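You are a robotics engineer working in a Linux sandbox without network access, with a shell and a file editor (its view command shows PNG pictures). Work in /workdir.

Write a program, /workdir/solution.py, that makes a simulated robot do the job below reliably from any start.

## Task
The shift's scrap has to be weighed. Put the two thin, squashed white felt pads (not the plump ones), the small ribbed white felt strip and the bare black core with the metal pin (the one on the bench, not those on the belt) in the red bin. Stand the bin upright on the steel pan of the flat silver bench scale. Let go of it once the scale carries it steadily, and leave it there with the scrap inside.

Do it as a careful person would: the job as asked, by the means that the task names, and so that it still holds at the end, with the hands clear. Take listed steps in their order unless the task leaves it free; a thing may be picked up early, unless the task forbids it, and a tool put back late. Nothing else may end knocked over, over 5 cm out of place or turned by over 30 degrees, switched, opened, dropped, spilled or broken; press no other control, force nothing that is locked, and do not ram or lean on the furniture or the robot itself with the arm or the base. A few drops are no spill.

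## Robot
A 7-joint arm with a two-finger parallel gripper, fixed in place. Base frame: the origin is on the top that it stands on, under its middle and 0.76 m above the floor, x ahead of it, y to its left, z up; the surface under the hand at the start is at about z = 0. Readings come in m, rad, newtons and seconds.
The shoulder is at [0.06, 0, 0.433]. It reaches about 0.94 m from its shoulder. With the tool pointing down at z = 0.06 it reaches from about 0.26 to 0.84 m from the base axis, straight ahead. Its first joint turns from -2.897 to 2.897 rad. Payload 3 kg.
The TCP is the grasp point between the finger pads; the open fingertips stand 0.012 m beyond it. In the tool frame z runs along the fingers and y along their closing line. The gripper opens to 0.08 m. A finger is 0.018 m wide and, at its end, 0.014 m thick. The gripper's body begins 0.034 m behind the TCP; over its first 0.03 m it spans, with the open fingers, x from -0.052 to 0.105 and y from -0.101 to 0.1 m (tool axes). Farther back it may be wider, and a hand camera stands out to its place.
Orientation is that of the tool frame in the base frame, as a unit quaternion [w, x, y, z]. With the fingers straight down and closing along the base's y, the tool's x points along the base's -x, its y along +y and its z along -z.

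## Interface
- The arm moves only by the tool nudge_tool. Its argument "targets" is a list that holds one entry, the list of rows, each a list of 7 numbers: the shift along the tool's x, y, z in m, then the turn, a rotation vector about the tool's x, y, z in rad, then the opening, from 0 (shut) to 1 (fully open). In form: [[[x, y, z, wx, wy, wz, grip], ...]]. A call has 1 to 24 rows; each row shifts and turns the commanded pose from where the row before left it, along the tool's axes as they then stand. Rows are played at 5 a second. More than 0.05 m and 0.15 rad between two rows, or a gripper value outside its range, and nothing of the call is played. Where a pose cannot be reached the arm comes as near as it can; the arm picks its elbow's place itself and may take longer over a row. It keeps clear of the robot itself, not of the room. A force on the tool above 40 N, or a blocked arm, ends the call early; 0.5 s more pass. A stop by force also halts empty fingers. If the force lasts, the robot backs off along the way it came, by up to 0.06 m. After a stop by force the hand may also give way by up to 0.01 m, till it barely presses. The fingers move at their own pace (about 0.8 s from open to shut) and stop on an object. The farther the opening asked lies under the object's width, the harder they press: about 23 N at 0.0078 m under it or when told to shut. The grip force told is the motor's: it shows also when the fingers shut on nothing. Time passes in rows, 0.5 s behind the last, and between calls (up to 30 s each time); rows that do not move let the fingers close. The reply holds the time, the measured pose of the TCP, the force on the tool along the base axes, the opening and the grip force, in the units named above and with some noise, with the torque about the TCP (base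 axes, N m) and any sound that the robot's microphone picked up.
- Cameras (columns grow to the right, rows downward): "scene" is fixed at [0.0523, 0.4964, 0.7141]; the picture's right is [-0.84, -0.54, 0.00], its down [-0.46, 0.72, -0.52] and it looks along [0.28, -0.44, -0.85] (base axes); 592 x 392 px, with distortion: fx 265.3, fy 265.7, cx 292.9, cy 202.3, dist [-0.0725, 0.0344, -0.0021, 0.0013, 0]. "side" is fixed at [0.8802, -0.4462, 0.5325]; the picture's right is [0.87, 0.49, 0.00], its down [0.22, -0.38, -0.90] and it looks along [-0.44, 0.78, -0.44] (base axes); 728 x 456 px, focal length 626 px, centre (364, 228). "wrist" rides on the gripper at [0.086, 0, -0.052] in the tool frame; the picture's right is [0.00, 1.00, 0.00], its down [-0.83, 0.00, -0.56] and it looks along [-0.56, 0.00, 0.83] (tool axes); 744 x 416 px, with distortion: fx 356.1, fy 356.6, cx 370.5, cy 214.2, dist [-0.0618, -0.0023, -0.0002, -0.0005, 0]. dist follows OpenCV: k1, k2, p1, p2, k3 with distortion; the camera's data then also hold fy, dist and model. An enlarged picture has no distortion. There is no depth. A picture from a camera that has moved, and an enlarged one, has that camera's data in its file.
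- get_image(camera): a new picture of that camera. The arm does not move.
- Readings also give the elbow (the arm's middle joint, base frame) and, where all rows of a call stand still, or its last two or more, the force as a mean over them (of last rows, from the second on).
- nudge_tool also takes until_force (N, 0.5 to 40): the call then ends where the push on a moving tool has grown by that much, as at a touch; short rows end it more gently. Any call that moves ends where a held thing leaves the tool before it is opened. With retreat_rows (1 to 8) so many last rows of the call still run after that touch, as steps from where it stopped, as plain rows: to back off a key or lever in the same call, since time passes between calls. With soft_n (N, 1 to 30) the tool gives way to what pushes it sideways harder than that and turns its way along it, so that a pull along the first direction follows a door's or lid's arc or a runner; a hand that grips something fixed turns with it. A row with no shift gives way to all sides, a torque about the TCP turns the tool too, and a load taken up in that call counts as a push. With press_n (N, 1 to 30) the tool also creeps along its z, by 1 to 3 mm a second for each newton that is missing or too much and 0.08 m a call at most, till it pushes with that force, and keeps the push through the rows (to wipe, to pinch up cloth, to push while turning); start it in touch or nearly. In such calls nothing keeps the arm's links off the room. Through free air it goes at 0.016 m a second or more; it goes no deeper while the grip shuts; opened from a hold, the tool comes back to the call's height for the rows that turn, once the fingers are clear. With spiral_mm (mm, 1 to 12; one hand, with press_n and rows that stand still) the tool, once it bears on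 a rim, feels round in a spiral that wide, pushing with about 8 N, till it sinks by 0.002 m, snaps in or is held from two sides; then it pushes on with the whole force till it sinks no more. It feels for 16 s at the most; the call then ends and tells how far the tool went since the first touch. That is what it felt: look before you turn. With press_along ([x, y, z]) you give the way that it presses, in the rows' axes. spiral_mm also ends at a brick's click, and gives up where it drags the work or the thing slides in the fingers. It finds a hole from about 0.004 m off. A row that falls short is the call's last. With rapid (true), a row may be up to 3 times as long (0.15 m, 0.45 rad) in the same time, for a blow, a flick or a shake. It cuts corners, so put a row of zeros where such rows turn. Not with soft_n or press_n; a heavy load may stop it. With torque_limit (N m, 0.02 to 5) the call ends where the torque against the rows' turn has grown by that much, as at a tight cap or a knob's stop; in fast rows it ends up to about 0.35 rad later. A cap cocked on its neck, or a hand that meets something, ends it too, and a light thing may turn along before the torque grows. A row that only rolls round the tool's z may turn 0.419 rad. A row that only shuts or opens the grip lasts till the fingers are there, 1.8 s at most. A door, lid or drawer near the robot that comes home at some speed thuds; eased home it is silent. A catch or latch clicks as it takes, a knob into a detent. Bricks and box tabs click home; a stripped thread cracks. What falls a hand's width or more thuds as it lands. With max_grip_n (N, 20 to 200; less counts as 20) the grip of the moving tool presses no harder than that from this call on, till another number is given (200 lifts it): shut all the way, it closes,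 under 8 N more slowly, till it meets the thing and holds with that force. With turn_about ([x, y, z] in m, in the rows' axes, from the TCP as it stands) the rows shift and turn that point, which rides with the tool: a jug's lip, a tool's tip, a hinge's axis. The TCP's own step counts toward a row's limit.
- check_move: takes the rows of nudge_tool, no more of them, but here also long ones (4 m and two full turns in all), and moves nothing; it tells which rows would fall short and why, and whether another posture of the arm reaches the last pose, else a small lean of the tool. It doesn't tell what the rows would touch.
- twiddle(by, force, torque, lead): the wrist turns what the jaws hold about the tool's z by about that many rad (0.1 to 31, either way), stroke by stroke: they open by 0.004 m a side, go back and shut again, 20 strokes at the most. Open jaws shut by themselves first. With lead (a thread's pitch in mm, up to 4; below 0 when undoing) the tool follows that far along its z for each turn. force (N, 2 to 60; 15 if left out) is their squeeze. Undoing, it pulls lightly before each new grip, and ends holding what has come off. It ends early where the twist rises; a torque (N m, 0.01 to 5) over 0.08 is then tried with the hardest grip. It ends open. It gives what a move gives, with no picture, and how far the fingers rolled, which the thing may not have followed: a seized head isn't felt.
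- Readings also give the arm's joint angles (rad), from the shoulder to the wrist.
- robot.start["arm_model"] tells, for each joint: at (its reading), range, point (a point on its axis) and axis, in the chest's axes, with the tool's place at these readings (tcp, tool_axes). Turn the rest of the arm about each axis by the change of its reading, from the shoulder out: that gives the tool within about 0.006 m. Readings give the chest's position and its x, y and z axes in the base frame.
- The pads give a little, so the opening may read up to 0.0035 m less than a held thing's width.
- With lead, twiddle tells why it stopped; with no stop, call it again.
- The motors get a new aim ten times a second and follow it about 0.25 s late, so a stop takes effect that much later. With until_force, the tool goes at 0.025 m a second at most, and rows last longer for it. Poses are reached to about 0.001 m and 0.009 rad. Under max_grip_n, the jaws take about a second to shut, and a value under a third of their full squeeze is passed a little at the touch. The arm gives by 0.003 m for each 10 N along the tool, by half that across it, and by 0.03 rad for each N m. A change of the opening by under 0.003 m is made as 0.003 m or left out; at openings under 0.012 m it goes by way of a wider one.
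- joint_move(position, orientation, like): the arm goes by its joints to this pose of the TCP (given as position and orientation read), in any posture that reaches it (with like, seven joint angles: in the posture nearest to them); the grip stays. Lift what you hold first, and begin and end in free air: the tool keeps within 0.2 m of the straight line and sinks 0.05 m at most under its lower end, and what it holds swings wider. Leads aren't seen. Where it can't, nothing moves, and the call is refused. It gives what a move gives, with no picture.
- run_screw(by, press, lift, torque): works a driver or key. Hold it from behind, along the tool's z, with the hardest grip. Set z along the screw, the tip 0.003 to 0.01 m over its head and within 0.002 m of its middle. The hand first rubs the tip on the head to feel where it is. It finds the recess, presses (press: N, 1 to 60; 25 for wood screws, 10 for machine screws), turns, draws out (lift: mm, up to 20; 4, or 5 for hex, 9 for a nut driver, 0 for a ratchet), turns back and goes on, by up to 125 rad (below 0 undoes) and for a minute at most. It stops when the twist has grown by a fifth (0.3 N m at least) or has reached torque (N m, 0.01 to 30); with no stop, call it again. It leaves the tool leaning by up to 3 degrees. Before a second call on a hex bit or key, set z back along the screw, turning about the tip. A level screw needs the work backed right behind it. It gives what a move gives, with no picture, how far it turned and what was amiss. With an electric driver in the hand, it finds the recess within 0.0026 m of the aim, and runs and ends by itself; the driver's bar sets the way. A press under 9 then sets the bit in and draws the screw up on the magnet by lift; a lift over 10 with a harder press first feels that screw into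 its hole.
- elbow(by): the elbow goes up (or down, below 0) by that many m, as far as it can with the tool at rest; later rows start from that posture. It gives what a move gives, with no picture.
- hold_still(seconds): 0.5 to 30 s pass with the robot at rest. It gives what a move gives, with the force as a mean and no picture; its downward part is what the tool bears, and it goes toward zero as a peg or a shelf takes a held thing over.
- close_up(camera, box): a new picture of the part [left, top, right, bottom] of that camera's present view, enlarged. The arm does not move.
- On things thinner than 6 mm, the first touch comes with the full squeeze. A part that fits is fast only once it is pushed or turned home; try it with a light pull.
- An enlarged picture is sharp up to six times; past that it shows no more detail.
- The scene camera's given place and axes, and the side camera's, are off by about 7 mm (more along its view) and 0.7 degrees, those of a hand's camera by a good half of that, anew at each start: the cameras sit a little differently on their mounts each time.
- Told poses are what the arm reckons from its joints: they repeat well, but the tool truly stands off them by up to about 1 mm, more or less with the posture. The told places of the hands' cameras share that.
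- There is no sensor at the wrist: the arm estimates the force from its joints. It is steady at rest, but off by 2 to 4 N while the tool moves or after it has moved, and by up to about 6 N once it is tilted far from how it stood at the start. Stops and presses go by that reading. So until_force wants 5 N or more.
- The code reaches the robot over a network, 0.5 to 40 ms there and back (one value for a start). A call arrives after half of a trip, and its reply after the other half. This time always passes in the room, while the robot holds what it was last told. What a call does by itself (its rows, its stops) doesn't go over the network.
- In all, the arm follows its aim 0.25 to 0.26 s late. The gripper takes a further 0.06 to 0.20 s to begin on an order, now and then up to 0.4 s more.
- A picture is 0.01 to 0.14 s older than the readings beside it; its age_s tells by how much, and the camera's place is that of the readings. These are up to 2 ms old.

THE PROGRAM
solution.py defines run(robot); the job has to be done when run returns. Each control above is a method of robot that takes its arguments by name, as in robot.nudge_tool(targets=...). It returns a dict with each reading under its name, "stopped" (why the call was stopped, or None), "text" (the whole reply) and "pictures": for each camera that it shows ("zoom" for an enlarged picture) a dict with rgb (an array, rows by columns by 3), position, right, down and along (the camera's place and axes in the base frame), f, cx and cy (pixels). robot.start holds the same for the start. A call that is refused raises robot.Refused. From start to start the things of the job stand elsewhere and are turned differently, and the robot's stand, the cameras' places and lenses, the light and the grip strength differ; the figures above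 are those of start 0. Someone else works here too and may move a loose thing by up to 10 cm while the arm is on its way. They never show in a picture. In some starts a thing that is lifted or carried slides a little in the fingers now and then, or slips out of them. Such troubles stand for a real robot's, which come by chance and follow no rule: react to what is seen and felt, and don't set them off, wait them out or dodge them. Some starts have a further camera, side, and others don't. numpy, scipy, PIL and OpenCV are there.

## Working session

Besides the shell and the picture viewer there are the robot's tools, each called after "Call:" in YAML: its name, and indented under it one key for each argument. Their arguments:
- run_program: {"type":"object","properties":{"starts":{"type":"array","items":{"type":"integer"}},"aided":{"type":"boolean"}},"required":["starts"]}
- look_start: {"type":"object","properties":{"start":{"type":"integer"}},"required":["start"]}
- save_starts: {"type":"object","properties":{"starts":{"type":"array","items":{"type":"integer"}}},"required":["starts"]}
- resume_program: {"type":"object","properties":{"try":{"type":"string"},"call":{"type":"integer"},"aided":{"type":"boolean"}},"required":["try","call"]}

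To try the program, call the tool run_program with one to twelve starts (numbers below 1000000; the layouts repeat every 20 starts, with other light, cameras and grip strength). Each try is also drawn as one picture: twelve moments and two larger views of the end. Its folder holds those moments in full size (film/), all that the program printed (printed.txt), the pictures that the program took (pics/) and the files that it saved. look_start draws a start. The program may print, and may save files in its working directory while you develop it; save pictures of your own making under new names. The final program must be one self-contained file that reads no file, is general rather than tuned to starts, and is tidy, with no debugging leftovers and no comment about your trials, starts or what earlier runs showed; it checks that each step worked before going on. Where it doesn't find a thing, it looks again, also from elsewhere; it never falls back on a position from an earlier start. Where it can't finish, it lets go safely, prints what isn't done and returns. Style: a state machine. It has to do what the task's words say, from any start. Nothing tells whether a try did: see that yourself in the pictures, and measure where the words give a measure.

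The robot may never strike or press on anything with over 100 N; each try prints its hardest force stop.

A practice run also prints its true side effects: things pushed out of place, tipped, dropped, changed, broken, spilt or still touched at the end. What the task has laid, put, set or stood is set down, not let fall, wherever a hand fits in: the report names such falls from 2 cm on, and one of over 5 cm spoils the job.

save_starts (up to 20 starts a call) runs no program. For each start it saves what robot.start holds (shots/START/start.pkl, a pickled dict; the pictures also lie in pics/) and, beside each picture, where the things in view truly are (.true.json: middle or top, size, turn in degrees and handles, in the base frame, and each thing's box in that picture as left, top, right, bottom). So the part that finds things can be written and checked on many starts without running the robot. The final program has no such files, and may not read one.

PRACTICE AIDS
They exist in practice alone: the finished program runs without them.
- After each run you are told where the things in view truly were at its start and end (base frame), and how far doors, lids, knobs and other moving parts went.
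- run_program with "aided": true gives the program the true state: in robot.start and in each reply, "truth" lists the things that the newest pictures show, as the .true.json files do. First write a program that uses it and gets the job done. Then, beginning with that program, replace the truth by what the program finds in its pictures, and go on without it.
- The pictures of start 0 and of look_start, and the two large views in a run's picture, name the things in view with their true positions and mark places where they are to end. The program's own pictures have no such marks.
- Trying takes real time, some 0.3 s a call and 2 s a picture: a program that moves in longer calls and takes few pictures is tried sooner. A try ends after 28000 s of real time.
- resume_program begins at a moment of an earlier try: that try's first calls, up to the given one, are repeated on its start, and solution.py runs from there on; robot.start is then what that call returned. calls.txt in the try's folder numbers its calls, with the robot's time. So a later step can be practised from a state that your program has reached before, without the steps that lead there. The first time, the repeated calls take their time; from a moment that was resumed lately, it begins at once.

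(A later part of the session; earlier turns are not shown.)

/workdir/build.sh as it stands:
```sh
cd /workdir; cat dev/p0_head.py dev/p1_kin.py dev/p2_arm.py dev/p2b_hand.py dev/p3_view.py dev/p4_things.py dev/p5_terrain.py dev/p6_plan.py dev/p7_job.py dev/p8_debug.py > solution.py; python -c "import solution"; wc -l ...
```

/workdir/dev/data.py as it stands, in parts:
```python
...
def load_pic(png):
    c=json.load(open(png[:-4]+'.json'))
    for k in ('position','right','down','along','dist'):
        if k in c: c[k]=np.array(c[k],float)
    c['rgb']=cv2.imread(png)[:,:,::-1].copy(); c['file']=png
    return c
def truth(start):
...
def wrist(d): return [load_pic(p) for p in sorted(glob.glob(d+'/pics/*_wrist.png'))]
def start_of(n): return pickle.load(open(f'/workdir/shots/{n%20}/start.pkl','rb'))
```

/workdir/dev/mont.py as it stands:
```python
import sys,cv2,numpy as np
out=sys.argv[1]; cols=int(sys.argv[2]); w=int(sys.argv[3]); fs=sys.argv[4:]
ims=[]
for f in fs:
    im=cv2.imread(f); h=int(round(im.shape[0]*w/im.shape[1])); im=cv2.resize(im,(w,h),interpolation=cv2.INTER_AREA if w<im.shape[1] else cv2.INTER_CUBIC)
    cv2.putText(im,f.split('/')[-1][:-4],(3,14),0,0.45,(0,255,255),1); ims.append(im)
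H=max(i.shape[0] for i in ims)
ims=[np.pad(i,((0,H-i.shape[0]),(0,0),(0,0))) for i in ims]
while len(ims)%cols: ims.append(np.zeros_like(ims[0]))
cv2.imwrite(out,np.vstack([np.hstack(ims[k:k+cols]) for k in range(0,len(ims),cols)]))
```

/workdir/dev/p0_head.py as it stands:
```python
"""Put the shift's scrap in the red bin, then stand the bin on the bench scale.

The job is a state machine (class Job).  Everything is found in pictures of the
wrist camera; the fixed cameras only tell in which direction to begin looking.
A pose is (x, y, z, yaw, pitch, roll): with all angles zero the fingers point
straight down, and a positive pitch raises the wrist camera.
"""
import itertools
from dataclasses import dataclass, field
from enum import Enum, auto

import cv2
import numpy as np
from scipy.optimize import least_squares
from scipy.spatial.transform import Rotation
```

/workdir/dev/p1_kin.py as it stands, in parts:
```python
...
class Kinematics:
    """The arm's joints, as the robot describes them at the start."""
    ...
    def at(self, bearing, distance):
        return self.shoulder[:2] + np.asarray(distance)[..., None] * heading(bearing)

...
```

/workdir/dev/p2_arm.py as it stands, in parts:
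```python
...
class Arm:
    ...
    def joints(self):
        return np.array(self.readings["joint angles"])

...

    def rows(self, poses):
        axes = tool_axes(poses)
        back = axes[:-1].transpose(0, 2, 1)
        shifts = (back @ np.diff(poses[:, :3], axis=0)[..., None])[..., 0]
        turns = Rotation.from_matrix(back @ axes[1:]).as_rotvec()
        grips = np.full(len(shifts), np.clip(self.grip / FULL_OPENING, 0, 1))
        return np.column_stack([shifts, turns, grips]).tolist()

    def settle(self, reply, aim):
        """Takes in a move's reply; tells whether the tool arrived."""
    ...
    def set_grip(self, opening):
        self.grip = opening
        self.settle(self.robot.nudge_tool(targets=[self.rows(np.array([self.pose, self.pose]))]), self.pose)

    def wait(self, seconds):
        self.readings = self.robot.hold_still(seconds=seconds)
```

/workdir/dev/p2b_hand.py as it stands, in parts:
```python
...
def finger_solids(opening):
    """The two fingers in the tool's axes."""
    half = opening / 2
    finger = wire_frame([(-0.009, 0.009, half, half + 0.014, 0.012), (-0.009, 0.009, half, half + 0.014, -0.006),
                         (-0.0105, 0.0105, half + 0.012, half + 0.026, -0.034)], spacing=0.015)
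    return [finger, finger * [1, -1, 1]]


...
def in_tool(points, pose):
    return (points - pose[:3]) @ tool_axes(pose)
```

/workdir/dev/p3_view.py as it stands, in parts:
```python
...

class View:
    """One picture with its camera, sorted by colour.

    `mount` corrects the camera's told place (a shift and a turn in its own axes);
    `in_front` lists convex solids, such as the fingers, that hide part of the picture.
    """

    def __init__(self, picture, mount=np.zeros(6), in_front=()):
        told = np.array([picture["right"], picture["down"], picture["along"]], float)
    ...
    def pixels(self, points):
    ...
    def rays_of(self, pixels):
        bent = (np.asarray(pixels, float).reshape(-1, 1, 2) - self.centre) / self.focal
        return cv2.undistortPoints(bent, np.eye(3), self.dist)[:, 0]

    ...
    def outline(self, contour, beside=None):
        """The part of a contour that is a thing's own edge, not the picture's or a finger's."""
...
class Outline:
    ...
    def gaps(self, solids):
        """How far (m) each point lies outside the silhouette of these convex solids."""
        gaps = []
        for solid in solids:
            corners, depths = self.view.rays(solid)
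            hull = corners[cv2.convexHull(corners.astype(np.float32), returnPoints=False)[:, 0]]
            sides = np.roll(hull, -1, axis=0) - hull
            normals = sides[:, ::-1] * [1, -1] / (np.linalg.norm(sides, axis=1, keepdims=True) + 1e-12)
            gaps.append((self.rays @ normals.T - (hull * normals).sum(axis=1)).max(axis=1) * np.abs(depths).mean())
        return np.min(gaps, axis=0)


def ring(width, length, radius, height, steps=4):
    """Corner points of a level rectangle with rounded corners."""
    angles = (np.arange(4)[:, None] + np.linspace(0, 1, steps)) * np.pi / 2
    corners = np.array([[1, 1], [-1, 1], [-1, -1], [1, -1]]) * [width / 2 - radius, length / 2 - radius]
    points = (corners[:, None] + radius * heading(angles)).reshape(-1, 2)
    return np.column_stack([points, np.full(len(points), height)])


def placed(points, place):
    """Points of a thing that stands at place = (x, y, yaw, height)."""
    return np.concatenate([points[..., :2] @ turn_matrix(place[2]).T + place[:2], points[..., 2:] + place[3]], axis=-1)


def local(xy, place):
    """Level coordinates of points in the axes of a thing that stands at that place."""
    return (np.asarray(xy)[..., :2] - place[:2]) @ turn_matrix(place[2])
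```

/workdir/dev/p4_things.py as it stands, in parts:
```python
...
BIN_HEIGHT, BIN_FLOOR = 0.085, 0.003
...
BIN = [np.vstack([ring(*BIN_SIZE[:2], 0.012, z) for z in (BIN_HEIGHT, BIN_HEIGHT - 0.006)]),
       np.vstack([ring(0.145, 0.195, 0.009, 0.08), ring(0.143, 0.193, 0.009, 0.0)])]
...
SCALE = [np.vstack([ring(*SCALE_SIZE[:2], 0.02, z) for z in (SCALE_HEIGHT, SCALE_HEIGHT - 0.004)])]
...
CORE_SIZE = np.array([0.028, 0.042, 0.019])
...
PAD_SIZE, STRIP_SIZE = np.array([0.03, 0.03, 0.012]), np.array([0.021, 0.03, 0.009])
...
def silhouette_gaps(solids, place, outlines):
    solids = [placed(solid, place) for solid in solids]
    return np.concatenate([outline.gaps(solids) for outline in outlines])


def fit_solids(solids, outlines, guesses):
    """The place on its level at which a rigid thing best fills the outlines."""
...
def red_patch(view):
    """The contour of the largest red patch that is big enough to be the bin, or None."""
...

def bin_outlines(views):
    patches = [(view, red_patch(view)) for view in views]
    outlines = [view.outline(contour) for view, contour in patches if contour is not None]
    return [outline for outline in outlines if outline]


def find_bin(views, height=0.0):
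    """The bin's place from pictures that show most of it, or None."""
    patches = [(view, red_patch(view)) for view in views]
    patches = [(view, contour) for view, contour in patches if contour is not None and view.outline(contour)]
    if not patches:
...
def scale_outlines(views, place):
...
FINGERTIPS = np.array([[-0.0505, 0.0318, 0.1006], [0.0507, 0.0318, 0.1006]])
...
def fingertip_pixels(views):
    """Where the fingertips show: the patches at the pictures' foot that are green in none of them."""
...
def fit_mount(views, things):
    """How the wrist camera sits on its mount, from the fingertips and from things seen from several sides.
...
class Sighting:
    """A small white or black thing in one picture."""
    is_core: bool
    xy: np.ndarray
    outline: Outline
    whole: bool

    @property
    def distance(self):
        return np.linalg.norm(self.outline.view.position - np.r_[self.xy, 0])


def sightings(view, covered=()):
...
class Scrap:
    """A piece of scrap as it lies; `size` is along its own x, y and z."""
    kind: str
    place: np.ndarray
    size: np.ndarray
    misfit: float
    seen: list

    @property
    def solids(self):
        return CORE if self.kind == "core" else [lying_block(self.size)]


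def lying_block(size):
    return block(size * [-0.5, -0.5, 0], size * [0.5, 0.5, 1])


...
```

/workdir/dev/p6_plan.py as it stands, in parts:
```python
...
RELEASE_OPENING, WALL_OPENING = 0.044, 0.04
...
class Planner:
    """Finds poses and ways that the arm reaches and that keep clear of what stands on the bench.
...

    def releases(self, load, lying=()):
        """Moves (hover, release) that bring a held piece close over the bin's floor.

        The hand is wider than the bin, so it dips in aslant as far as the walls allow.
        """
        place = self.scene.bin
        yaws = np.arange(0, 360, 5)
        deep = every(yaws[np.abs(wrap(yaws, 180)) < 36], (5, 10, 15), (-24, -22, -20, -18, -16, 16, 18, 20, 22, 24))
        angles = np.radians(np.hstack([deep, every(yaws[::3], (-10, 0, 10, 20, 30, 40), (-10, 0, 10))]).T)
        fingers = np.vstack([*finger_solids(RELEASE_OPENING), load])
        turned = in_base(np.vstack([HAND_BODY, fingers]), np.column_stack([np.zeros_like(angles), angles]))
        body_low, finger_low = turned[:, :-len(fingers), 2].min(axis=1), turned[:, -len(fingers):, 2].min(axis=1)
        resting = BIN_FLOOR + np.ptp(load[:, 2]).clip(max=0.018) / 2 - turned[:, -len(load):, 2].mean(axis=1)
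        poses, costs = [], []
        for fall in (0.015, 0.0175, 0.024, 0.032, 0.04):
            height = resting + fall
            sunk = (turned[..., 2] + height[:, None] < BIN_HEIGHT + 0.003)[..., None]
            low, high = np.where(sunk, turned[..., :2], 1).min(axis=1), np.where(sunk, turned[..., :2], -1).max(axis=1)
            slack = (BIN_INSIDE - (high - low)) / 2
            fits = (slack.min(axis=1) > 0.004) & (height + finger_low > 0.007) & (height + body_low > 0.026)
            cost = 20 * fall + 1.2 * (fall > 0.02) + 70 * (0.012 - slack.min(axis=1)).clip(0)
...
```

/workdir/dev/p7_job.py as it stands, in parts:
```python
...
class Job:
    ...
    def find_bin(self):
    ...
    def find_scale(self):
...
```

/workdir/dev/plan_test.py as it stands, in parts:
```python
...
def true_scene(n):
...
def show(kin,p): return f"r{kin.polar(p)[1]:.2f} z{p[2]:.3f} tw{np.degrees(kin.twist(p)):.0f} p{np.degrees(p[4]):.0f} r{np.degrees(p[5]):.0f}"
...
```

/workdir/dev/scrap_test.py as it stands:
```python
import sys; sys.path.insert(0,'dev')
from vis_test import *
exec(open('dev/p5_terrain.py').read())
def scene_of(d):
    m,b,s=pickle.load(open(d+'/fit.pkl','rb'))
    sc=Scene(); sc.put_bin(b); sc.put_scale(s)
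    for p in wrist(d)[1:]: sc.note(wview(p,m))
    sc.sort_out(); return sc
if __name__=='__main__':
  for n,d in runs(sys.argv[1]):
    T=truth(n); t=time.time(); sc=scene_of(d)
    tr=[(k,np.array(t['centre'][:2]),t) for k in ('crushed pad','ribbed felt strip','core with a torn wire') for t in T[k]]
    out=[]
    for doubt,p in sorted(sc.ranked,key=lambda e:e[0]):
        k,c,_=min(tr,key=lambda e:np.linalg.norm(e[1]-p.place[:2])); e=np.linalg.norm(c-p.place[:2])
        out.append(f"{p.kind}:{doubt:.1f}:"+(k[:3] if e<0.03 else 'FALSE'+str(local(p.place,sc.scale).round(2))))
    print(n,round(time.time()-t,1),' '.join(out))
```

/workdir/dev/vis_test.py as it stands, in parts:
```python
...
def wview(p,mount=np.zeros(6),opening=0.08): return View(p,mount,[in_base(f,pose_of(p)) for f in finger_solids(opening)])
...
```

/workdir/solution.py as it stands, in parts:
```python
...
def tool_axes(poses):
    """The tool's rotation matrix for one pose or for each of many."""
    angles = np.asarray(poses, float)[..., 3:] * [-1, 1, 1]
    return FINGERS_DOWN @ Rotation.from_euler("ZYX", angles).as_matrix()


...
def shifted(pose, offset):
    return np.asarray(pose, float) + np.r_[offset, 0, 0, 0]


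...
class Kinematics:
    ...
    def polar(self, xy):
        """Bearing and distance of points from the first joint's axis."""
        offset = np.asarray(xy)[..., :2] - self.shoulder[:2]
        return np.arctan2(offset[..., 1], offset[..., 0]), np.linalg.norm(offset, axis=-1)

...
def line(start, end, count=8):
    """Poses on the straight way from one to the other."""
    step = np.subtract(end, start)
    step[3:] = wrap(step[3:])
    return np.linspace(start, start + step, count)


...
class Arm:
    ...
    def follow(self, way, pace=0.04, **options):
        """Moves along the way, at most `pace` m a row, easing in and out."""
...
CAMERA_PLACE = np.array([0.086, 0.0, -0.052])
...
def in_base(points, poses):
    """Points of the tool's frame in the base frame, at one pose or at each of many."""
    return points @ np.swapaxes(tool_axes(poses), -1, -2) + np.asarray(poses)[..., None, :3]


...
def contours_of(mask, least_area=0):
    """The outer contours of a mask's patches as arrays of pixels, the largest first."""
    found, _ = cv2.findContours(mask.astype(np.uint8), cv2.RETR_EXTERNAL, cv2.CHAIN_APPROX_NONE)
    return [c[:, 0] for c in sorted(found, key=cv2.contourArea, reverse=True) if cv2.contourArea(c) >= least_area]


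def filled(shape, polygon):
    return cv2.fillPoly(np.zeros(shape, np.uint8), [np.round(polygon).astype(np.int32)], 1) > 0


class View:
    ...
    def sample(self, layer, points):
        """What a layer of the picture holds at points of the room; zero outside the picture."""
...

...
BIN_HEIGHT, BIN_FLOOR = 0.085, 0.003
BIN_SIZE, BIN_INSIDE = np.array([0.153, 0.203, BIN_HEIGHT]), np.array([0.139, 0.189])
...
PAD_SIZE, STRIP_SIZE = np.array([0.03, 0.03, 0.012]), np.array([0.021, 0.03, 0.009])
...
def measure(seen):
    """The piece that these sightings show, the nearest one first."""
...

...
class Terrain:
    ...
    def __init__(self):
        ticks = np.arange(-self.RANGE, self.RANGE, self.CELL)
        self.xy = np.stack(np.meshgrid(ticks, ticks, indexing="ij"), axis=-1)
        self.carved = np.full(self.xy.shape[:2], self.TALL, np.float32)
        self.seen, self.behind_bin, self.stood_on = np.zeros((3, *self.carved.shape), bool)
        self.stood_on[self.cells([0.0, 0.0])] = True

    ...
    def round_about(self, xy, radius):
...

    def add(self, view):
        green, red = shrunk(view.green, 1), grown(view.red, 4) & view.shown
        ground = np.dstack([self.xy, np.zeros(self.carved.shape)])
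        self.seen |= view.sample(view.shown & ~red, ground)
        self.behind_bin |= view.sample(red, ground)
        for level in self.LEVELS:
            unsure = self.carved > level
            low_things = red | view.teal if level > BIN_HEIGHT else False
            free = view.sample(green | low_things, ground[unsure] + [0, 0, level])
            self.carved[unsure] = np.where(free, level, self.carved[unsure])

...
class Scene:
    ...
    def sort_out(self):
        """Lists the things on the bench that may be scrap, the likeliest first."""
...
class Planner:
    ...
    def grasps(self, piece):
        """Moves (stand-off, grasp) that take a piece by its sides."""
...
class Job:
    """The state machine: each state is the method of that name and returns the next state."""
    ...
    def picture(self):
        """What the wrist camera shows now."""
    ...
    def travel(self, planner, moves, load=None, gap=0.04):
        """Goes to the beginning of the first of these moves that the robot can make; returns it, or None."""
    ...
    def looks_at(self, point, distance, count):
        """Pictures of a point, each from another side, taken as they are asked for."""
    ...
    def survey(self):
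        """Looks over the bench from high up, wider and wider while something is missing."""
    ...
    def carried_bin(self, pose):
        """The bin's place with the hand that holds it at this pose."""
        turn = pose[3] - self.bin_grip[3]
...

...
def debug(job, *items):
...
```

View /tmp/m.png

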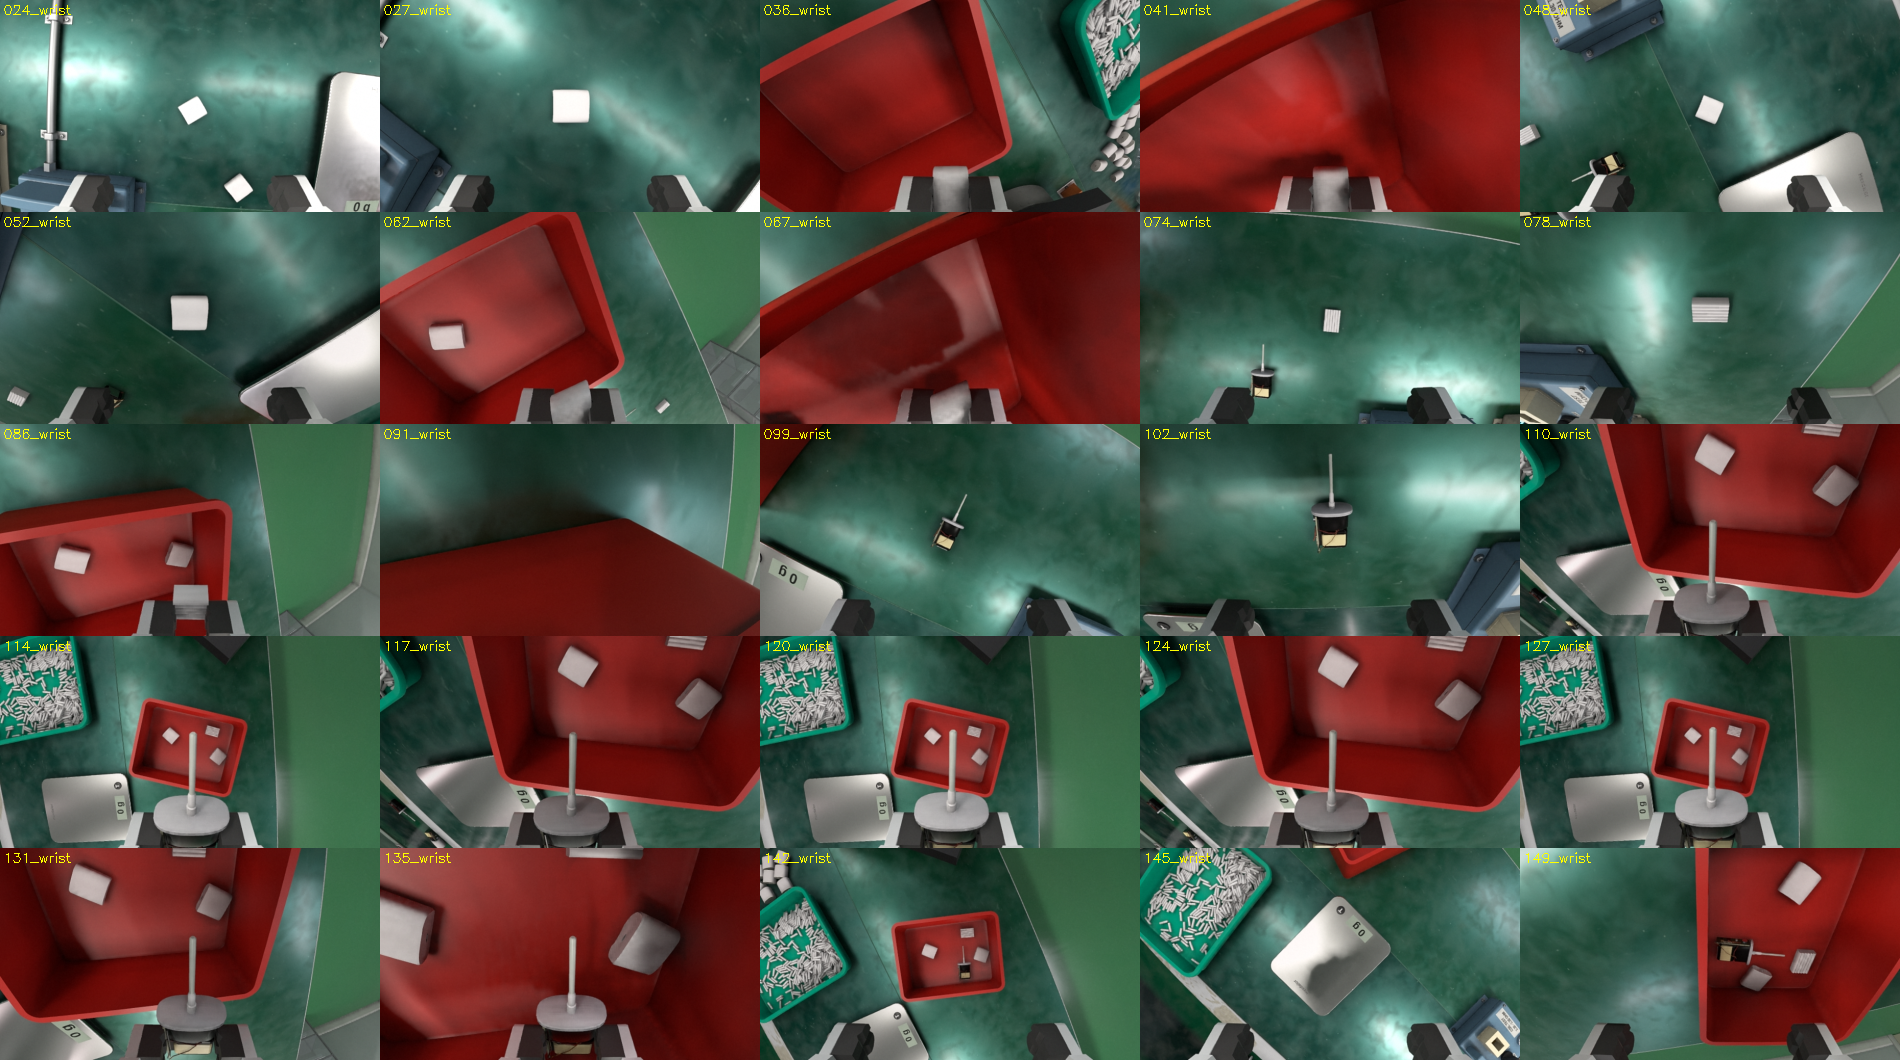

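```bash
cd /workdir; d=runs/006_start40; ls $d/pics/*_wrist.png | sed -n '35p;40p' > /tmp/l; cat /tmp/l; python dev/mont.py /tmp/m.png 2 744 $(cat /tmp/l); cat $d/pics/157_wrist.json | head -c 600
```

```text
runs/006_start40/pics/158_wrist.png
runs/006_start40/pics/189_wrist.pngcat: runs/006_start40/pics/157_wrist.json: No such file or directory
```

View /tmp/m.png

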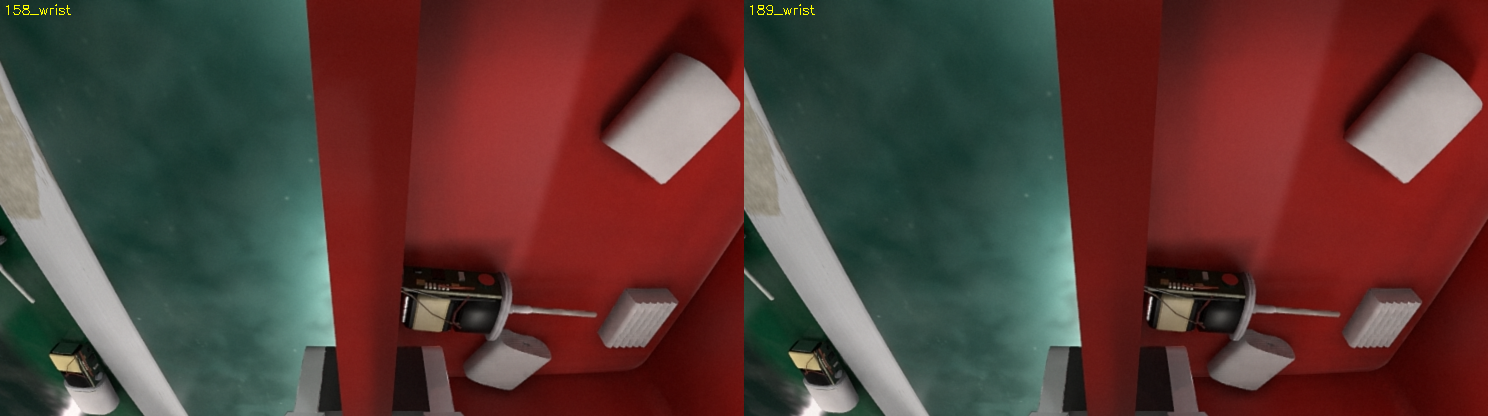

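```bash
cd /workdir; python - <<'E'
def sub(p,*pairs):
    p='/workdir/dev/'+p+'.py'; s=open(p).read()
    for a,b in zip(pairs[::2],pairs[1::2]):
        assert s.count(a)==1,(p,a,s.count(a)); s=s.replace(a,b)
    open(p,'w').write(s)
open('/workdir/dev/sub.py','w').write('''def sub(p,*pairs):
    p='/workdir/dev/'+p+'.py'; s=open(p).read()
    for a,b in zip(pairs[::2],pairs[1::2]):
        assert s.count(a)==1,(p,a,s.count(a)); s=s.replace(a,b)
    open(p,'w').write(s)
''')
sub('p2_arm','''    def wait(self''','''    def close_on(self, width):
        """Closes by steps till the fingers bear on something; felt buckles under their full force."""
        for opening in np.arange(width - 0.007, 0.007, -0.004):
            self.set_grip(opening)
            if self.squeeze > 6:
                return True
        return False

    def raise_elbow(self):
        if abs(self.joints[2]) > 0.3:
            self.settle(self.robot.elbow(by=0.2), self.pose)

    def wait(self''','''    def rows(self, poses):''','''    @property
    def squeeze(self):
        return self.readings["grasp_force"]

    def rows(self, poses):''')
sub('p4_things','''def bin_outlines(views):
    patches = [(view, red_patch(view)) for view in views]
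    outlines = [view.outline(contour) for view, contour in patches if contour is not None]
    return [outline for outline in outlines if outline]
''','''def bin_outlines(views):
    """The bin's edge in each picture that shows it, without the notches that things before it make."""
    outlines = []
    for view in views:
        contour = red_patch(view)
        if contour is not None:
            rays = view.rays_of(contour)
            outlines.append(view.outline(contour[beyond_hull(rays, rays) > -0.012]))
    return [outline for outline in outlines if outline]
''','''    seen: list

''','''    seen: list
    held: np.ndarray = None

''','''

def lying_block(size):''','''
    def taken_at(self, pose):
        """Notes where the piece sits in the fingers once they have closed on it at this pose."""
        points = in_tool(placed(np.vstack(self.solids), self.place), pose)
        self.held = points - [0, points[:8, 1].mean(), 0]


def lying_block(size):''')
sub('p3_view','''            hull = corners[cv2.convexHull(corners.astype(np.float32), returnPoints=False)[:, 0]]
            sides = np.roll(hull, -1, axis=0) - hull
            normals = sides[:, ::-1] * [1, -1] / (np.linalg.norm(sides, axis=1, keepdims=True) + 1e-12)
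            gaps.append((self.rays @ normals.T - (hull * normals).sum(axis=1)).max(axis=1) * np.abs(depths).mean())
''','''            gaps.append(beyond_hull(self.rays, corners) * np.abs(depths).mean())
''','''class View:''','''def beyond_hull(points, corners):
    """How far each point lies outside the convex hull of the corners; negative inside."""
    hull = corners[cv2.convexHull(corners.astype(np.float32), returnPoints=False)[:, 0]]
    sides = np.roll(hull, -1, axis=0) - hull
    normals = sides[:, ::-1] * [1, -1] / (np.linalg.norm(sides, axis=1, keepdims=True) + 1e-12)
    return (points @ normals.T - (hull * normals).sum(axis=1)).max(axis=1)


class View:''')
sub('p6_plan','def releases(self, load, lying=()):','def releases(self, piece, lying=()):',
'[*finger_solids(RELEASE_OPENING), load]','[*finger_solids(RELEASE_OPENING), piece.held]',
'resting = BIN_FLOOR + np.ptp(load[:, 2]).clip(max=0.018) / 2 - turned[:, -len(load):, 2].mean(axis=1)',
'resting = BIN_FLOOR + piece.size[2] / 2 - turned[:, -len(piece.held):, 2][:, :8].mean(axis=1)')
E
cat > /tmp/t.py <<'E'
import sys; sys.path.insert(0,'dev')
from plan_test import *
st=start_of(0); kin=Kinematics(st); sc=true_scene(0); now=np.r_[kin.at(0.,0.4),0.4,0,0,0]
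for side in (1,3):
  for pitch in (0,-20,20):
    p=Scrap('core',np.zeros(4),CORE_SIZE,0,[]); p.taken_at(np.r_[0,0,0.0155,side*np.pi/2,np.radians(pitch),0])
    r=Planner(kin,sc,now).releases(p); print(side,pitch,p.held[-1].round(3),round(r[0][0],2),show(kin,r[0][1][1]))
for pitch in (0,-20,20,30,38):
    p=Scrap('felt',np.zeros(4),STRIP_SIZE,0,[]); p.taken_at(np.r_[0,0,0.015+0.003*abs(pitch)/30,0,np.radians(pitch),0])
    r=Planner(kin,sc,now).releases(p); print(pitch,round(r[0][0],2),show(kin,r[0][1][1]))
E
python /tmp/t.py
cat > dev/replay.py <<'E'
import sys; sys.path.insert(0,'dev')
from plan_test import *
def calibrated(d,n=8):
    views=[wview(p) for p in wrist(d)[1:n+1]]
    b=find_bin(views); s=find_scale(views)
    return fit_mount(views,[(BIN,b,bin_outlines(views)),(SCALE,s,scale_outlines(views,s))])
def view_of(d,k,m,opening=0.08): return wview(load_pic(f'{d}/pics/{k:03d}_wrist.png'),m,opening)
E
cat > /tmp/t.py <<'E'
import sys; sys.path.insert(0,'dev')
from replay import *
d='runs/006_start40'; m=calibrated(d); T=truth(0); print(m*1000); b=np.r_[T['bin'],0]
for k,o in ((36,.016),(62,.016),(86,.015),(110,.025),(131,.025),(114,.025),(142,.08),(149,.08)):
    v=view_of(d,k,m,o); O=bin_outlines([v]); f=fit_solids(BIN,O,[b]); g=silhouette_gaps(BIN,b,O)
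    print(k,(local(f.place,b)*1000).round(1),np.degrees(f.place[2]-b[2]).round(1),round(f.support,2),(np.percentile(g,[5,25,50,75,95])*1000).round(1),(np.percentile(silhouette_gaps(BIN,f.place,O),[5,25,50,75,95])*1000).round(1))
E
python /tmp/t.py
```

```text
1 0 [-0.061 -0.001  0.003] 0.56 r0.36 z0.036 tw0 p10 r-22
1 -20 [-0.056 -0.001  0.023] 1.75 r0.36 z0.042 tw-0 p5 r-16
1 20 [-0.058 -0.001 -0.019] 0.56 r0.36 z0.036 tw0 p10 r-22
3 0 [0.061 0.001 0.003] 0.56 r0.39 z0.037 tw44 p10 r-18
3 -20 [ 0.058  0.001 -0.019] 0.57 r0.39 z0.036 tw44 p10 r-20
3 20 [0.056 0.001 0.023] 0.57 r0.39 z0.036 tw44 p10 r-20
0 0.57 r0.39 z0.035 tw44 p10 r-20
-20 0.57 r0.39 z0.035 tw44 p10 r-20
20 0.5 r0.39 z0.037 tw44 p10 r-18
30 0.5 r0.39 z0.037 tw44 p10 r-18
38 0.5 r0.39 z0.037 tw44 p10 r-18
[-0.82054818 -1.66544635 11.39314361  2.35926856 -1.96215163  2.05466834]
36 [-2.1  2.9] -0.0 1.0 [1.6 2.7 3.4 3.7 3.9] [-0.2 -0.   0.1  0.3  3.8]
62 [ 2.  -2.2] 0.3 1.0 [1.5 1.9 2.2 3.6 3.9] [-0.3 -0.1  0.   0.2  1.6]
86 [ 2.  -2.1] -0.0 1.0 [1.6 1.8 2.  2.2 2.4] [-0.9 -0.1  0.1  0.3  0.5]
110 [-2.9  3.1] 0.2 1.0 [1.  1.4 1.7 2.5 3.1] [-0.5 -0.1  0.2  0.4  4.7]
131 [-3.6 -1.9] -0.2 1.0 [1.3 1.6 1.7 2.  2.9] [-0.5 -0.1  0.2  0.5  4.5]
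114 [1.4 0.5] 0.6 1.0 [1.5 2.1 2.5 2.9 3.2] [0.5 1.1 2.3 3.8 4.9]
142 [ 1.2 -0.6] 0.7 1.0 [1.5 2.1 2.5 2.8 3.3] [0.6 1.2 2.2 3.4 4.9]
149 [-1.9 -2.6] 0.6 1.0 [1.  1.5 2.5 3.  3.5] [-0.3  0.   0.3  0.6  4.4]
```

```bash
cd /workdir; cat > /tmp/t.py <<'E'
import sys; sys.path.insert(0,'dev')
from replay import *
d='runs/006_start40'; m=calibrated(d); T=truth(0); b=np.r_[T['bin'],0]; s=np.r_[T['scale'],0]
z=np.zeros(6)
sv=[wview(p) for p in wrist(d)[1:9]]
near=[view_of(d,k,z,o) for k,o in ((36,.016),(62,.016),(86,.015),(110,.025),(131,.025),(114,.025),(142,.08),(149,.08))]
sn=[view_of(d,k,z) for k in (145,)]
views=sv+near+sn
BO=bin_outlines(sv+near); SO=scale_outlines(sv+sn,s)
told=[(v.position,v.axes) for v in views]; tips=fingertip_pixels(sv); tp=sv[0].position+FINGERTIPS@sv[0].axes
print(tips, sv[0].pixels(tp))
def res(x,show=False):
    for v,(p,a) in zip(views,told): v.position,v.axes=p+x[:3]@a,Rotation.from_rotvec(x[3:6]).as_matrix()@a
    w,l,h,r,px,px2=x[6:12]
    B=[np.vstack([ring(w,l,r,zz) for zz in (h,h-0.006)]),np.vstack([ring(0.145+x[15],0.195+x[15],0.009,0.08), ring(0.143+x[16],0.193+x[16],0.009,0.0)])]
    bb=b+np.r_[x[12:15],0]
    out=[(sv[0].pixels(tp)-tips).ravel()/2.5*0.003,x[12:14]*10,x[14:15]]
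    for o in BO: out.append(silhouette_gaps(B,bb,[o])-px*np.linalg.norm(o.view.position-np.r_[b[:2],0.08])/356)
    for o in SO: out.append(silhouette_gaps(SCALE,s,[o])-px2*np.linalg.norm(o.view.position-np.r_[s[:2],0.0])/356)
    if show: print([round(np.median(np.abs(o))*1000,2) for o in out])
    return np.concatenate(out)
x0=np.r_[m,0.153,0.203,0.085,0.012,0.5,0.5,0,0,0,0,0]
r=least_squares(res,x0,loss='soft_l1',f_scale=0.0005,x_scale=np.r_[np.full(10,0.003),1,1,np.full(5,0.003)])
print((r.x*1000).round(1)); res(r.x,True); print(sv[0].pixels(tp))
E
python /tmp/t.py
```

```text
[[176.13602442 344.        ]
 [568.75083056 345.        ]] [[195.52618143 324.48017961]
 [545.83025386 324.32914345]]
[  -1.    -1.8   11.5    1.3   -1.4    1.   157.9  207.6   85.3   15.1   18.5 -391.4    0.1   -0.6    1.6    1.5    4.5]
[np.float64(1.17), np.float64(3.5), np.float64(1.56), np.float64(0.22), np.float64(0.38), np.float64(0.65), np.float64(0.33), np.float64(0.66), np.float64(0.4), np.float64(0.15), np.float64(0.13), np.float64(0.17), np.float64(0.21), np.float64(0.13), np.float64(0.34), np.float64(0.32), np.float64(0.18), np.float64(0.39), np.float64(0.79), np.float64(0.43), np.float64(0.39), np.float64(0.71), np.float64(0.41), np.float64(0.61), np.float64(0.51)]
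[[177.38008006 344.39427284]
 [569.91127595 344.21632952]]
```

```bash
cd /workdir; python - <<'E'
import sys; sys.path.insert(0,'dev'); from sub import sub
sub('p4_things','''BIN_SIZE, BIN_INSIDE = np.array([0.153, 0.203, BIN_HEIGHT])''','''BIN_SIZE, BIN_INSIDE = np.array([0.158, 0.208, BIN_HEIGHT])''',
'''ring(*BIN_SIZE[:2], 0.012, z)''','''ring(*BIN_SIZE[:2], 0.015, z)''',
'''np.vstack([ring(0.145, 0.195, 0.009, 0.08), ring(0.143, 0.193, 0.009, 0.0)])]''','''np.vstack([ring(0.147, 0.197, 0.01, z) for z in (0.08, 0.0)])]''')
sub('p6_plan','(BIN_SIZE[wall.astype(int) % 2, None] / 2 - 0.004)','(BIN_INSIDE[wall.astype(int) % 2, None] / 2 + 0.003)')
sub('p7_job',
'self.piece = self.load = self.lost_at = None','self.piece = self.lost_at = None',
'''    def planner(self, but=None):''','''    @property
    def load(self):
        """The points of the piece in the fingers, in the tool's axes; None with no piece there."""
        return None if self.piece is None else self.piece.held

    def planner(self, but=None):''',
'''        for _, move in moves:
            for way in itertools''','''        if load is None:
            self.arm.raise_elbow()
        for _, move in moves:
            for way in itertools''',
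'''    def looks_at(self, point, distance, count):
        """Pictures of a point, each from another side, taken as they are asked for."""
        seen_from = []
''','''    def looks_at(self, point, distance, count, seen_from=()):
        """Pictures of a point, each from another side, taken as they are asked for."""
        seen_from = list(seen_from)
''',
'return self.load is not None and self.arm.opening > 0.005','return self.load is not None and self.arm.squeeze > 2',
'''        releases = self.planner().releases(in_tool(lying_block(PAD_SIZE), np.array([0, 0, 0.015, 0, 0, 0])))
''','''        releases = self.planner().releases(PAD_IN_HAND)
''',
'''        for view in self.looks_at(np.r_[self.piece.place[:2], 0.006], 0.26, 3):
''','''        last_look = [in_base(CAMERA_PLACE[None], move[0])[0]
                     for _, move in self.planner(but=self.piece.place).grasps(self.piece)[:1]]
        for view in self.looks_at(np.r_[self.piece.place[:2], 0.006], 0.24, 3, last_look):
''',
'''            self.arm.set_grip(0.0)
            debug(self, "closed", self.arm.opening)
            if 0.006 < self.arm.opening < 0.04:
                held = np.r_[self.piece.place[:2], 0] - move[1, :3]
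                centred = shifted(move[1], tool_axes(move[1])[:, 1] * (held @ tool_axes(move[1])[:, 1]))
                self.load = in_tool(placed(np.vstack(self.piece.solids), self.piece.place), centred)
                self.scene.forget''','''            across = abs(np.cos(move[1, 3] - self.piece.place[2])) < 0.7
            closed = self.arm.close_on(self.piece.size[0 if across else 1])
            debug(self, "closed", self.arm.opening, self.arm.grip, self.arm.squeeze, self.arm.readings["ft_force"], self.arm.readings["stopped"])
            if closed:
                self.piece.taken_at(move[1])
                self.scene.forget''',
'self.lost_at, self.load = self.arm.measured, None','self.lost_at, self.piece = self.arm.measured, None',
'planner.releases(self.load, self.lying), self.load','planner.releases(self.piece, self.lying), self.load',
'self.planner().releases(self.load, self.lying)','self.planner().releases(self.piece, self.lying)',
'''            self.load = None
        self.arm.follow(line(self.arm.pose, move[0]))''','''            self.piece = None
        self.arm.follow(line(self.arm.pose, move[0]))''',
'''        hover = shifted(self.bin_goal, [0, 0, 0.02])
        move = self.travel(self.planner(but=self.scene.bin), [(0, np.array([hover, self.bin_goal]))], shell, gap=0.018)
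''','''        beyond = self.carried_bin(self.bin_goal)[:2] - self.bin_goal[:2]
        hover = shifted(self.bin_goal, np.r_[0.55 * beyond * self.weighing, 0.02])
        move = self.travel(self.planner(but=self.scene.bin), [(0, np.array([hover, self.bin_goal]))], shell, gap=0.018)
''',
'debug(self, "release", moves[:1], self.arm.measured)','debug(self, "release", moves[:1], self.arm.measured, self.arm.squeeze, self.arm.readings["stopped"])',
'''WANTED = {''','''PAD_IN_HAND = Scrap("felt", np.zeros(4), PAD_SIZE, 0.0, [], lying_block(PAD_SIZE) + [0, 0, 0.003])
WANTED = {''')
E
sh build.sh; cat >> solution.py <<'E'

def run(robot):
    job=Job(robot); job.survey(); job.scene.sort_out()
    S=[s for s in job.scene.sighted if s.whole and not s.is_core and local(s.xy,job.scene.scale)[0]>0.55 and abs(local(s.xy,job.scene.scale)[1])<0.1 and job.kin.polar(s.xy)[0]>-2.0]
    done=[]
    job.scene.terrain.carved[job.scene.terrain.round_about(placed(np.array([0.66,0.,0]),job.scene.scale),0.16)]=0
    for s in S:
        if any(np.linalg.norm(s.xy-d)<0.02 for d in done) or len(done)>=3: continue
        done.append(s.xy); p=measure([s]); moves=job.planner().grasps(p)
        if not moves: print('no grasp'); continue
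        last=[in_base(CAMERA_PLACE[None],moves[0][1][0])[0]]
        next(job.looks_at(np.r_[s.xy,0.006],0.24,1,last))
        job.travel(job.planner(),moves); job.picture(); print(s.xy)
E
```

```text
1482 solution.py
```

Call:
run_program:
  starts: [52]

```text
start 52: the program ran to its end; ended at 26 s after 22 calls; force stops 0; side effects: none; picture: runs/007_start52/film.png
truly, at the start (base frame, m): crushed pad middle [0.816, -0.339, 0.006], turned -55.0 degrees; reject bin middle [0.512, -0.056, 0.043], turned 179.0 degrees; crushed pad middle [0.741, -0.234, 0.006], turned -47.0 degrees; ribbed felt strip middle [0.82, 0.03, 0.005], turned 180.0 degrees; core with a torn wire middle [0.73, -0.051, 0.009], turned 180.0 degrees; bench scale pan top [0.55, -0.318, 0.018], turned 180.0 degrees; bench scale tare button middle [0.495, -0.214, 0.019], slid to -0.0 (shut 0.0, open 0.002); bench scale middle [0.55, -0.3, 0.009], turned 180.0 degrees; wick sleeve middle [0.301, -0.305, 0.008], turned -109.0 degrees; wick sleeve middle [0.278, -0.294, 0.013], turned -169.0 degrees; wick sleeve middle [0.274, -0.297, 0.012], turned -168.0 degrees; wick sleeve middle [0.269, -0.278, 0.007], turned 140.0 degrees; wick sleeve middle [0.3, -0.345, 0.013], turned -120.0 degrees; wick sleeve middle [0.286, -0.331, 0.014], turned -16.0 degrees; wick sleeve middle [0.29, -0.335, 0.014], turned -22.0 degrees; wick sleeve middle [0.273, -0.324, 0.012], turned -13.0 degrees
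truly, at the end (base frame, m): crushed pad middle [0.816, -0.339, 0.006], turned -55.0 degrees; reject bin middle [0.512, -0.056, 0.043], turned 179.0 degrees; crushed pad middle [0.741, -0.234, 0.006], turned -47.0 degrees; ribbed felt strip middle [0.82, 0.03, 0.005], turned 180.0 degrees; core with a torn wire middle [0.73, -0.051, 0.009], turned 180.0 degrees; bench scale pan top [0.55, -0.318, 0.018], turned 180.0 degrees; wick sleeve middle [0.244, -0.29, 0.016], turned -72.0 degrees; wick sleeve middle [0.305, -0.282, 0.017], turned -42.0 degrees; wick sleeve middle [0.25, -0.29, 0.013], turned 116.0 degrees; wick sleeve middle [0.247, -0.297, 0.013], turned -70.0 degrees; wick sleeve middle [0.278, -0.294, 0.013], turned -169.0 degrees; wick sleeve middle [0.251, -0.283, 0.011], turned 119.0 degrees; wick sleeve middle [0.274, -0.297, 0.012], turned -168.0 degrees; wick sleeve middle [0.302, -0.275, 0.013], turned -35.0 degrees; wick sleeve middle [0.286, -0.331, 0.014], turned -16.0 degrees; wick sleeve middle [0.273, -0.324, 0.012], turned -13.0 degrees
truly, parts that move: bench scale tare button slides from 0 (shut) to 2 (open) mm: -0 at the start, -0 to -0 on the way, -0 at the end
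[-0.09612186 -0.34501933]
[-0.04197802 -0.33394135]
[-0.03381508 -0.28784494]
```

```bash
cd /workdir; d=runs/007_start52; cat $d/calls.txt | tail -8; ls $d/pics/*_wrist.png | sed -n '10,20p' > /tmp/l; python dev/mont.py /tmp/m.png 3 560 $(cat /tmp/l)
```

```text
15 17.6 s nudge_tool
16 17.6 s get_image
17 23.5 s get_image
18 23.8 s get_image
19 24.3 s get_image
20 24.9 s get_image
21 25.3 s get_image
22 25.7 s get_image
```

View /tmp/m.png

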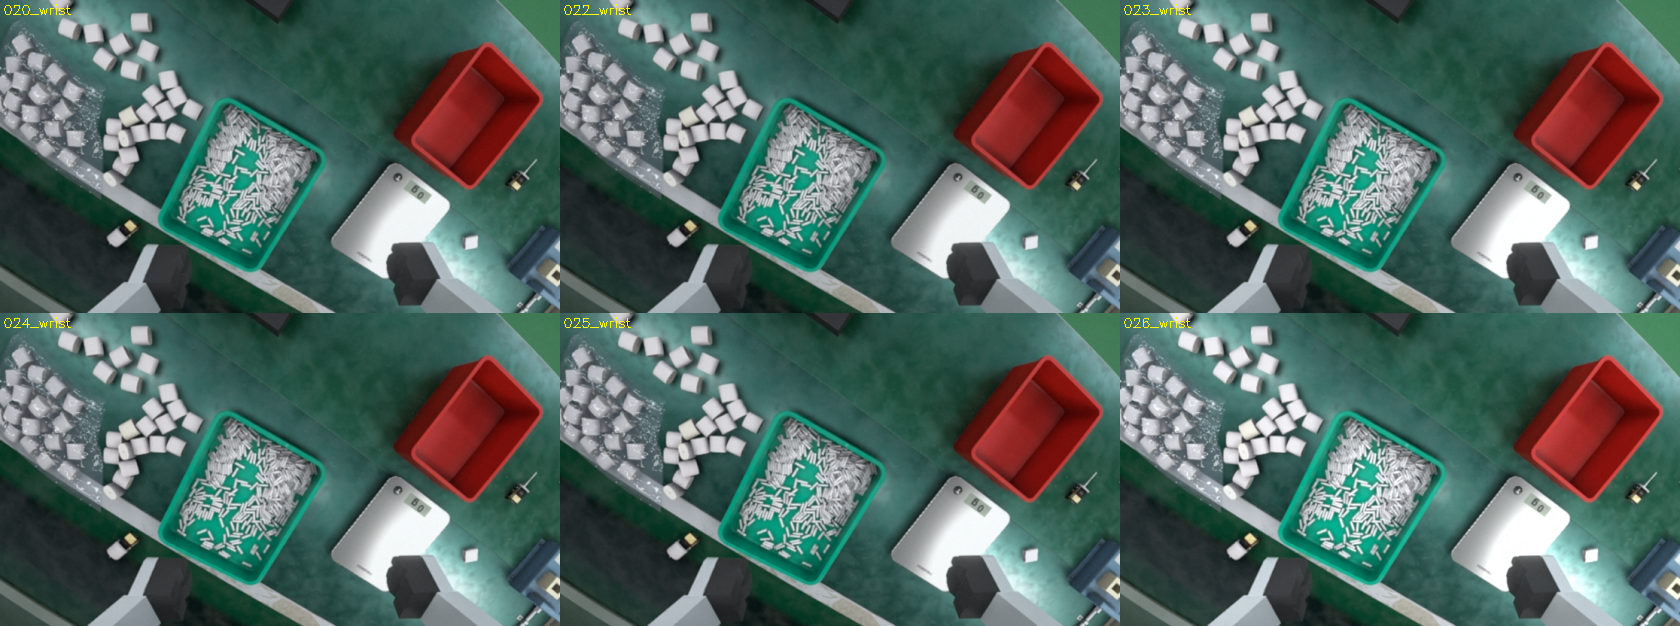

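```bash
cd /workdir; sed -n '/^def run(robot):$/,$p' solution.py | sed -n '/job=Job/,$p' > /tmp/exp_tail.py; python - <<'E'
import sys; sys.path.insert(0,'dev'); from sub import sub
sub('p5_terrain','''        ground = np.dstack([self.xy, np.zeros(self.carved.shape)])
''','''        low_things = red.copy()
        for tray in contours_of(view.teal, 300):
            low_things |= filled(view.shape, cv2.convexHull(tray)[:, 0]) & view.shown
        ground = np.dstack([self.xy, np.zeros(self.carved.shape)])
''','''            low_things = red | view.teal if level > BIN_HEIGHT else False
            free = view.sample(green | low_things, ground[unsure] + [0, 0, level])
''','''            free = view.sample(green | low_things if level > BIN_HEIGHT else green, ground[unsure] + [0, 0, level])
''','''        self.carved = np.full(self.xy.shape[:2], self.TALL, np.float32)
''','''        self.carved = np.where(self.round_about(np.array(self.COLUMNS[0]), 0.52), self.LEVELS[-1], self.TALL)
''')
E
sh build.sh; (echo; echo "def run(robot):"; cat /tmp/exp_tail.py) >> solution.py
```

```text
1484 solution.py
```

Call:
run_program:
  starts: [52]

```text
start 52: the program ran to its end; ended at 56 s after 40 calls; force stops 0; side effects: none; picture: runs/008_start52/film.png
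truly, at the start (base frame, m): crushed pad middle [0.816, -0.339, 0.006], turned -55.0 degrees; reject bin middle [0.512, -0.056, 0.043], turned 179.0 degrees; crushed pad middle [0.741, -0.234, 0.006], turned -47.0 degrees; ribbed felt strip middle [0.82, 0.03, 0.005], turned 180.0 degrees; core with a torn wire middle [0.73, -0.051, 0.009], turned 180.0 degrees; bench scale pan top [0.55, -0.318, 0.018], turned 180.0 degrees; bench scale tare button middle [0.495, -0.214, 0.019], slid to -0.0 (shut 0.0, open 0.002); bench scale middle [0.55, -0.3, 0.009], turned 180.0 degrees; wick sleeve middle [0.301, -0.305, 0.008], turned -109.0 degrees; wick sleeve middle [0.278, -0.294, 0.013], turned -169.0 degrees; wick sleeve middle [0.274, -0.297, 0.012], turned -168.0 degrees; wick sleeve middle [0.269, -0.278, 0.007], turned 140.0 degrees; wick sleeve middle [0.3, -0.345, 0.013], turned -120.0 degrees; wick sleeve middle [0.286, -0.331, 0.014], turned -16.0 degrees; wick sleeve middle [0.29, -0.335, 0.014], turned -22.0 degrees; wick sleeve middle [0.273, -0.324, 0.012], turned -13.0 degrees
truly, at the end (base frame, m): crushed pad middle [0.816, -0.339, 0.006], turned -55.0 degrees; reject bin middle [0.512, -0.056, 0.043], turned 179.0 degrees; crushed pad middle [0.741, -0.234, 0.006], turned -47.0 degrees; ribbed felt strip middle [0.82, 0.03, 0.005], turned 180.0 degrees; core with a torn wire middle [0.73, -0.051, 0.009], turned 180.0 degrees; bench scale pan top [0.55, -0.318, 0.018], turned 180.0 degrees; reservoir pad middle [-0.042, -0.335, 0.009], turned -70.0 degrees; reservoir pad middle [-0.082, -0.305, 0.009], turned -30.0 degrees; reservoir pad middle [-0.033, -0.288, 0.009], turned 10.0 degrees; reservoir pad middle [-0.095, -0.346, 0.009], turned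 85.0 degrees; reservoir pad middle [0.016, -0.352, 0.009], turned -108.0 degrees; reservoir pad middle [-0.068, -0.252, 0.009], turned -55.0 degrees; reservoir pad middle [0.026, -0.312, 0.009], turned -136.0 degrees; reservoir pad middle [-0.135, -0.318, 0.009], turned 40.0 degrees; reservoir pad middle [0.022, -0.387, 0.009], turned -106.0 degrees; reservoir pad middle [-0.004, -0.412, 0.009], turned 151.0 degrees
truly, parts that move: bench scale tare button slides from 0 (shut) to 2 (open) mm: -0 at the start, -0 to -0 on the way, -0 at the end
[-0.09747067 -0.34590275]
[-0.03491096 -0.28847813]
[-0.045067   -0.33533599]
```

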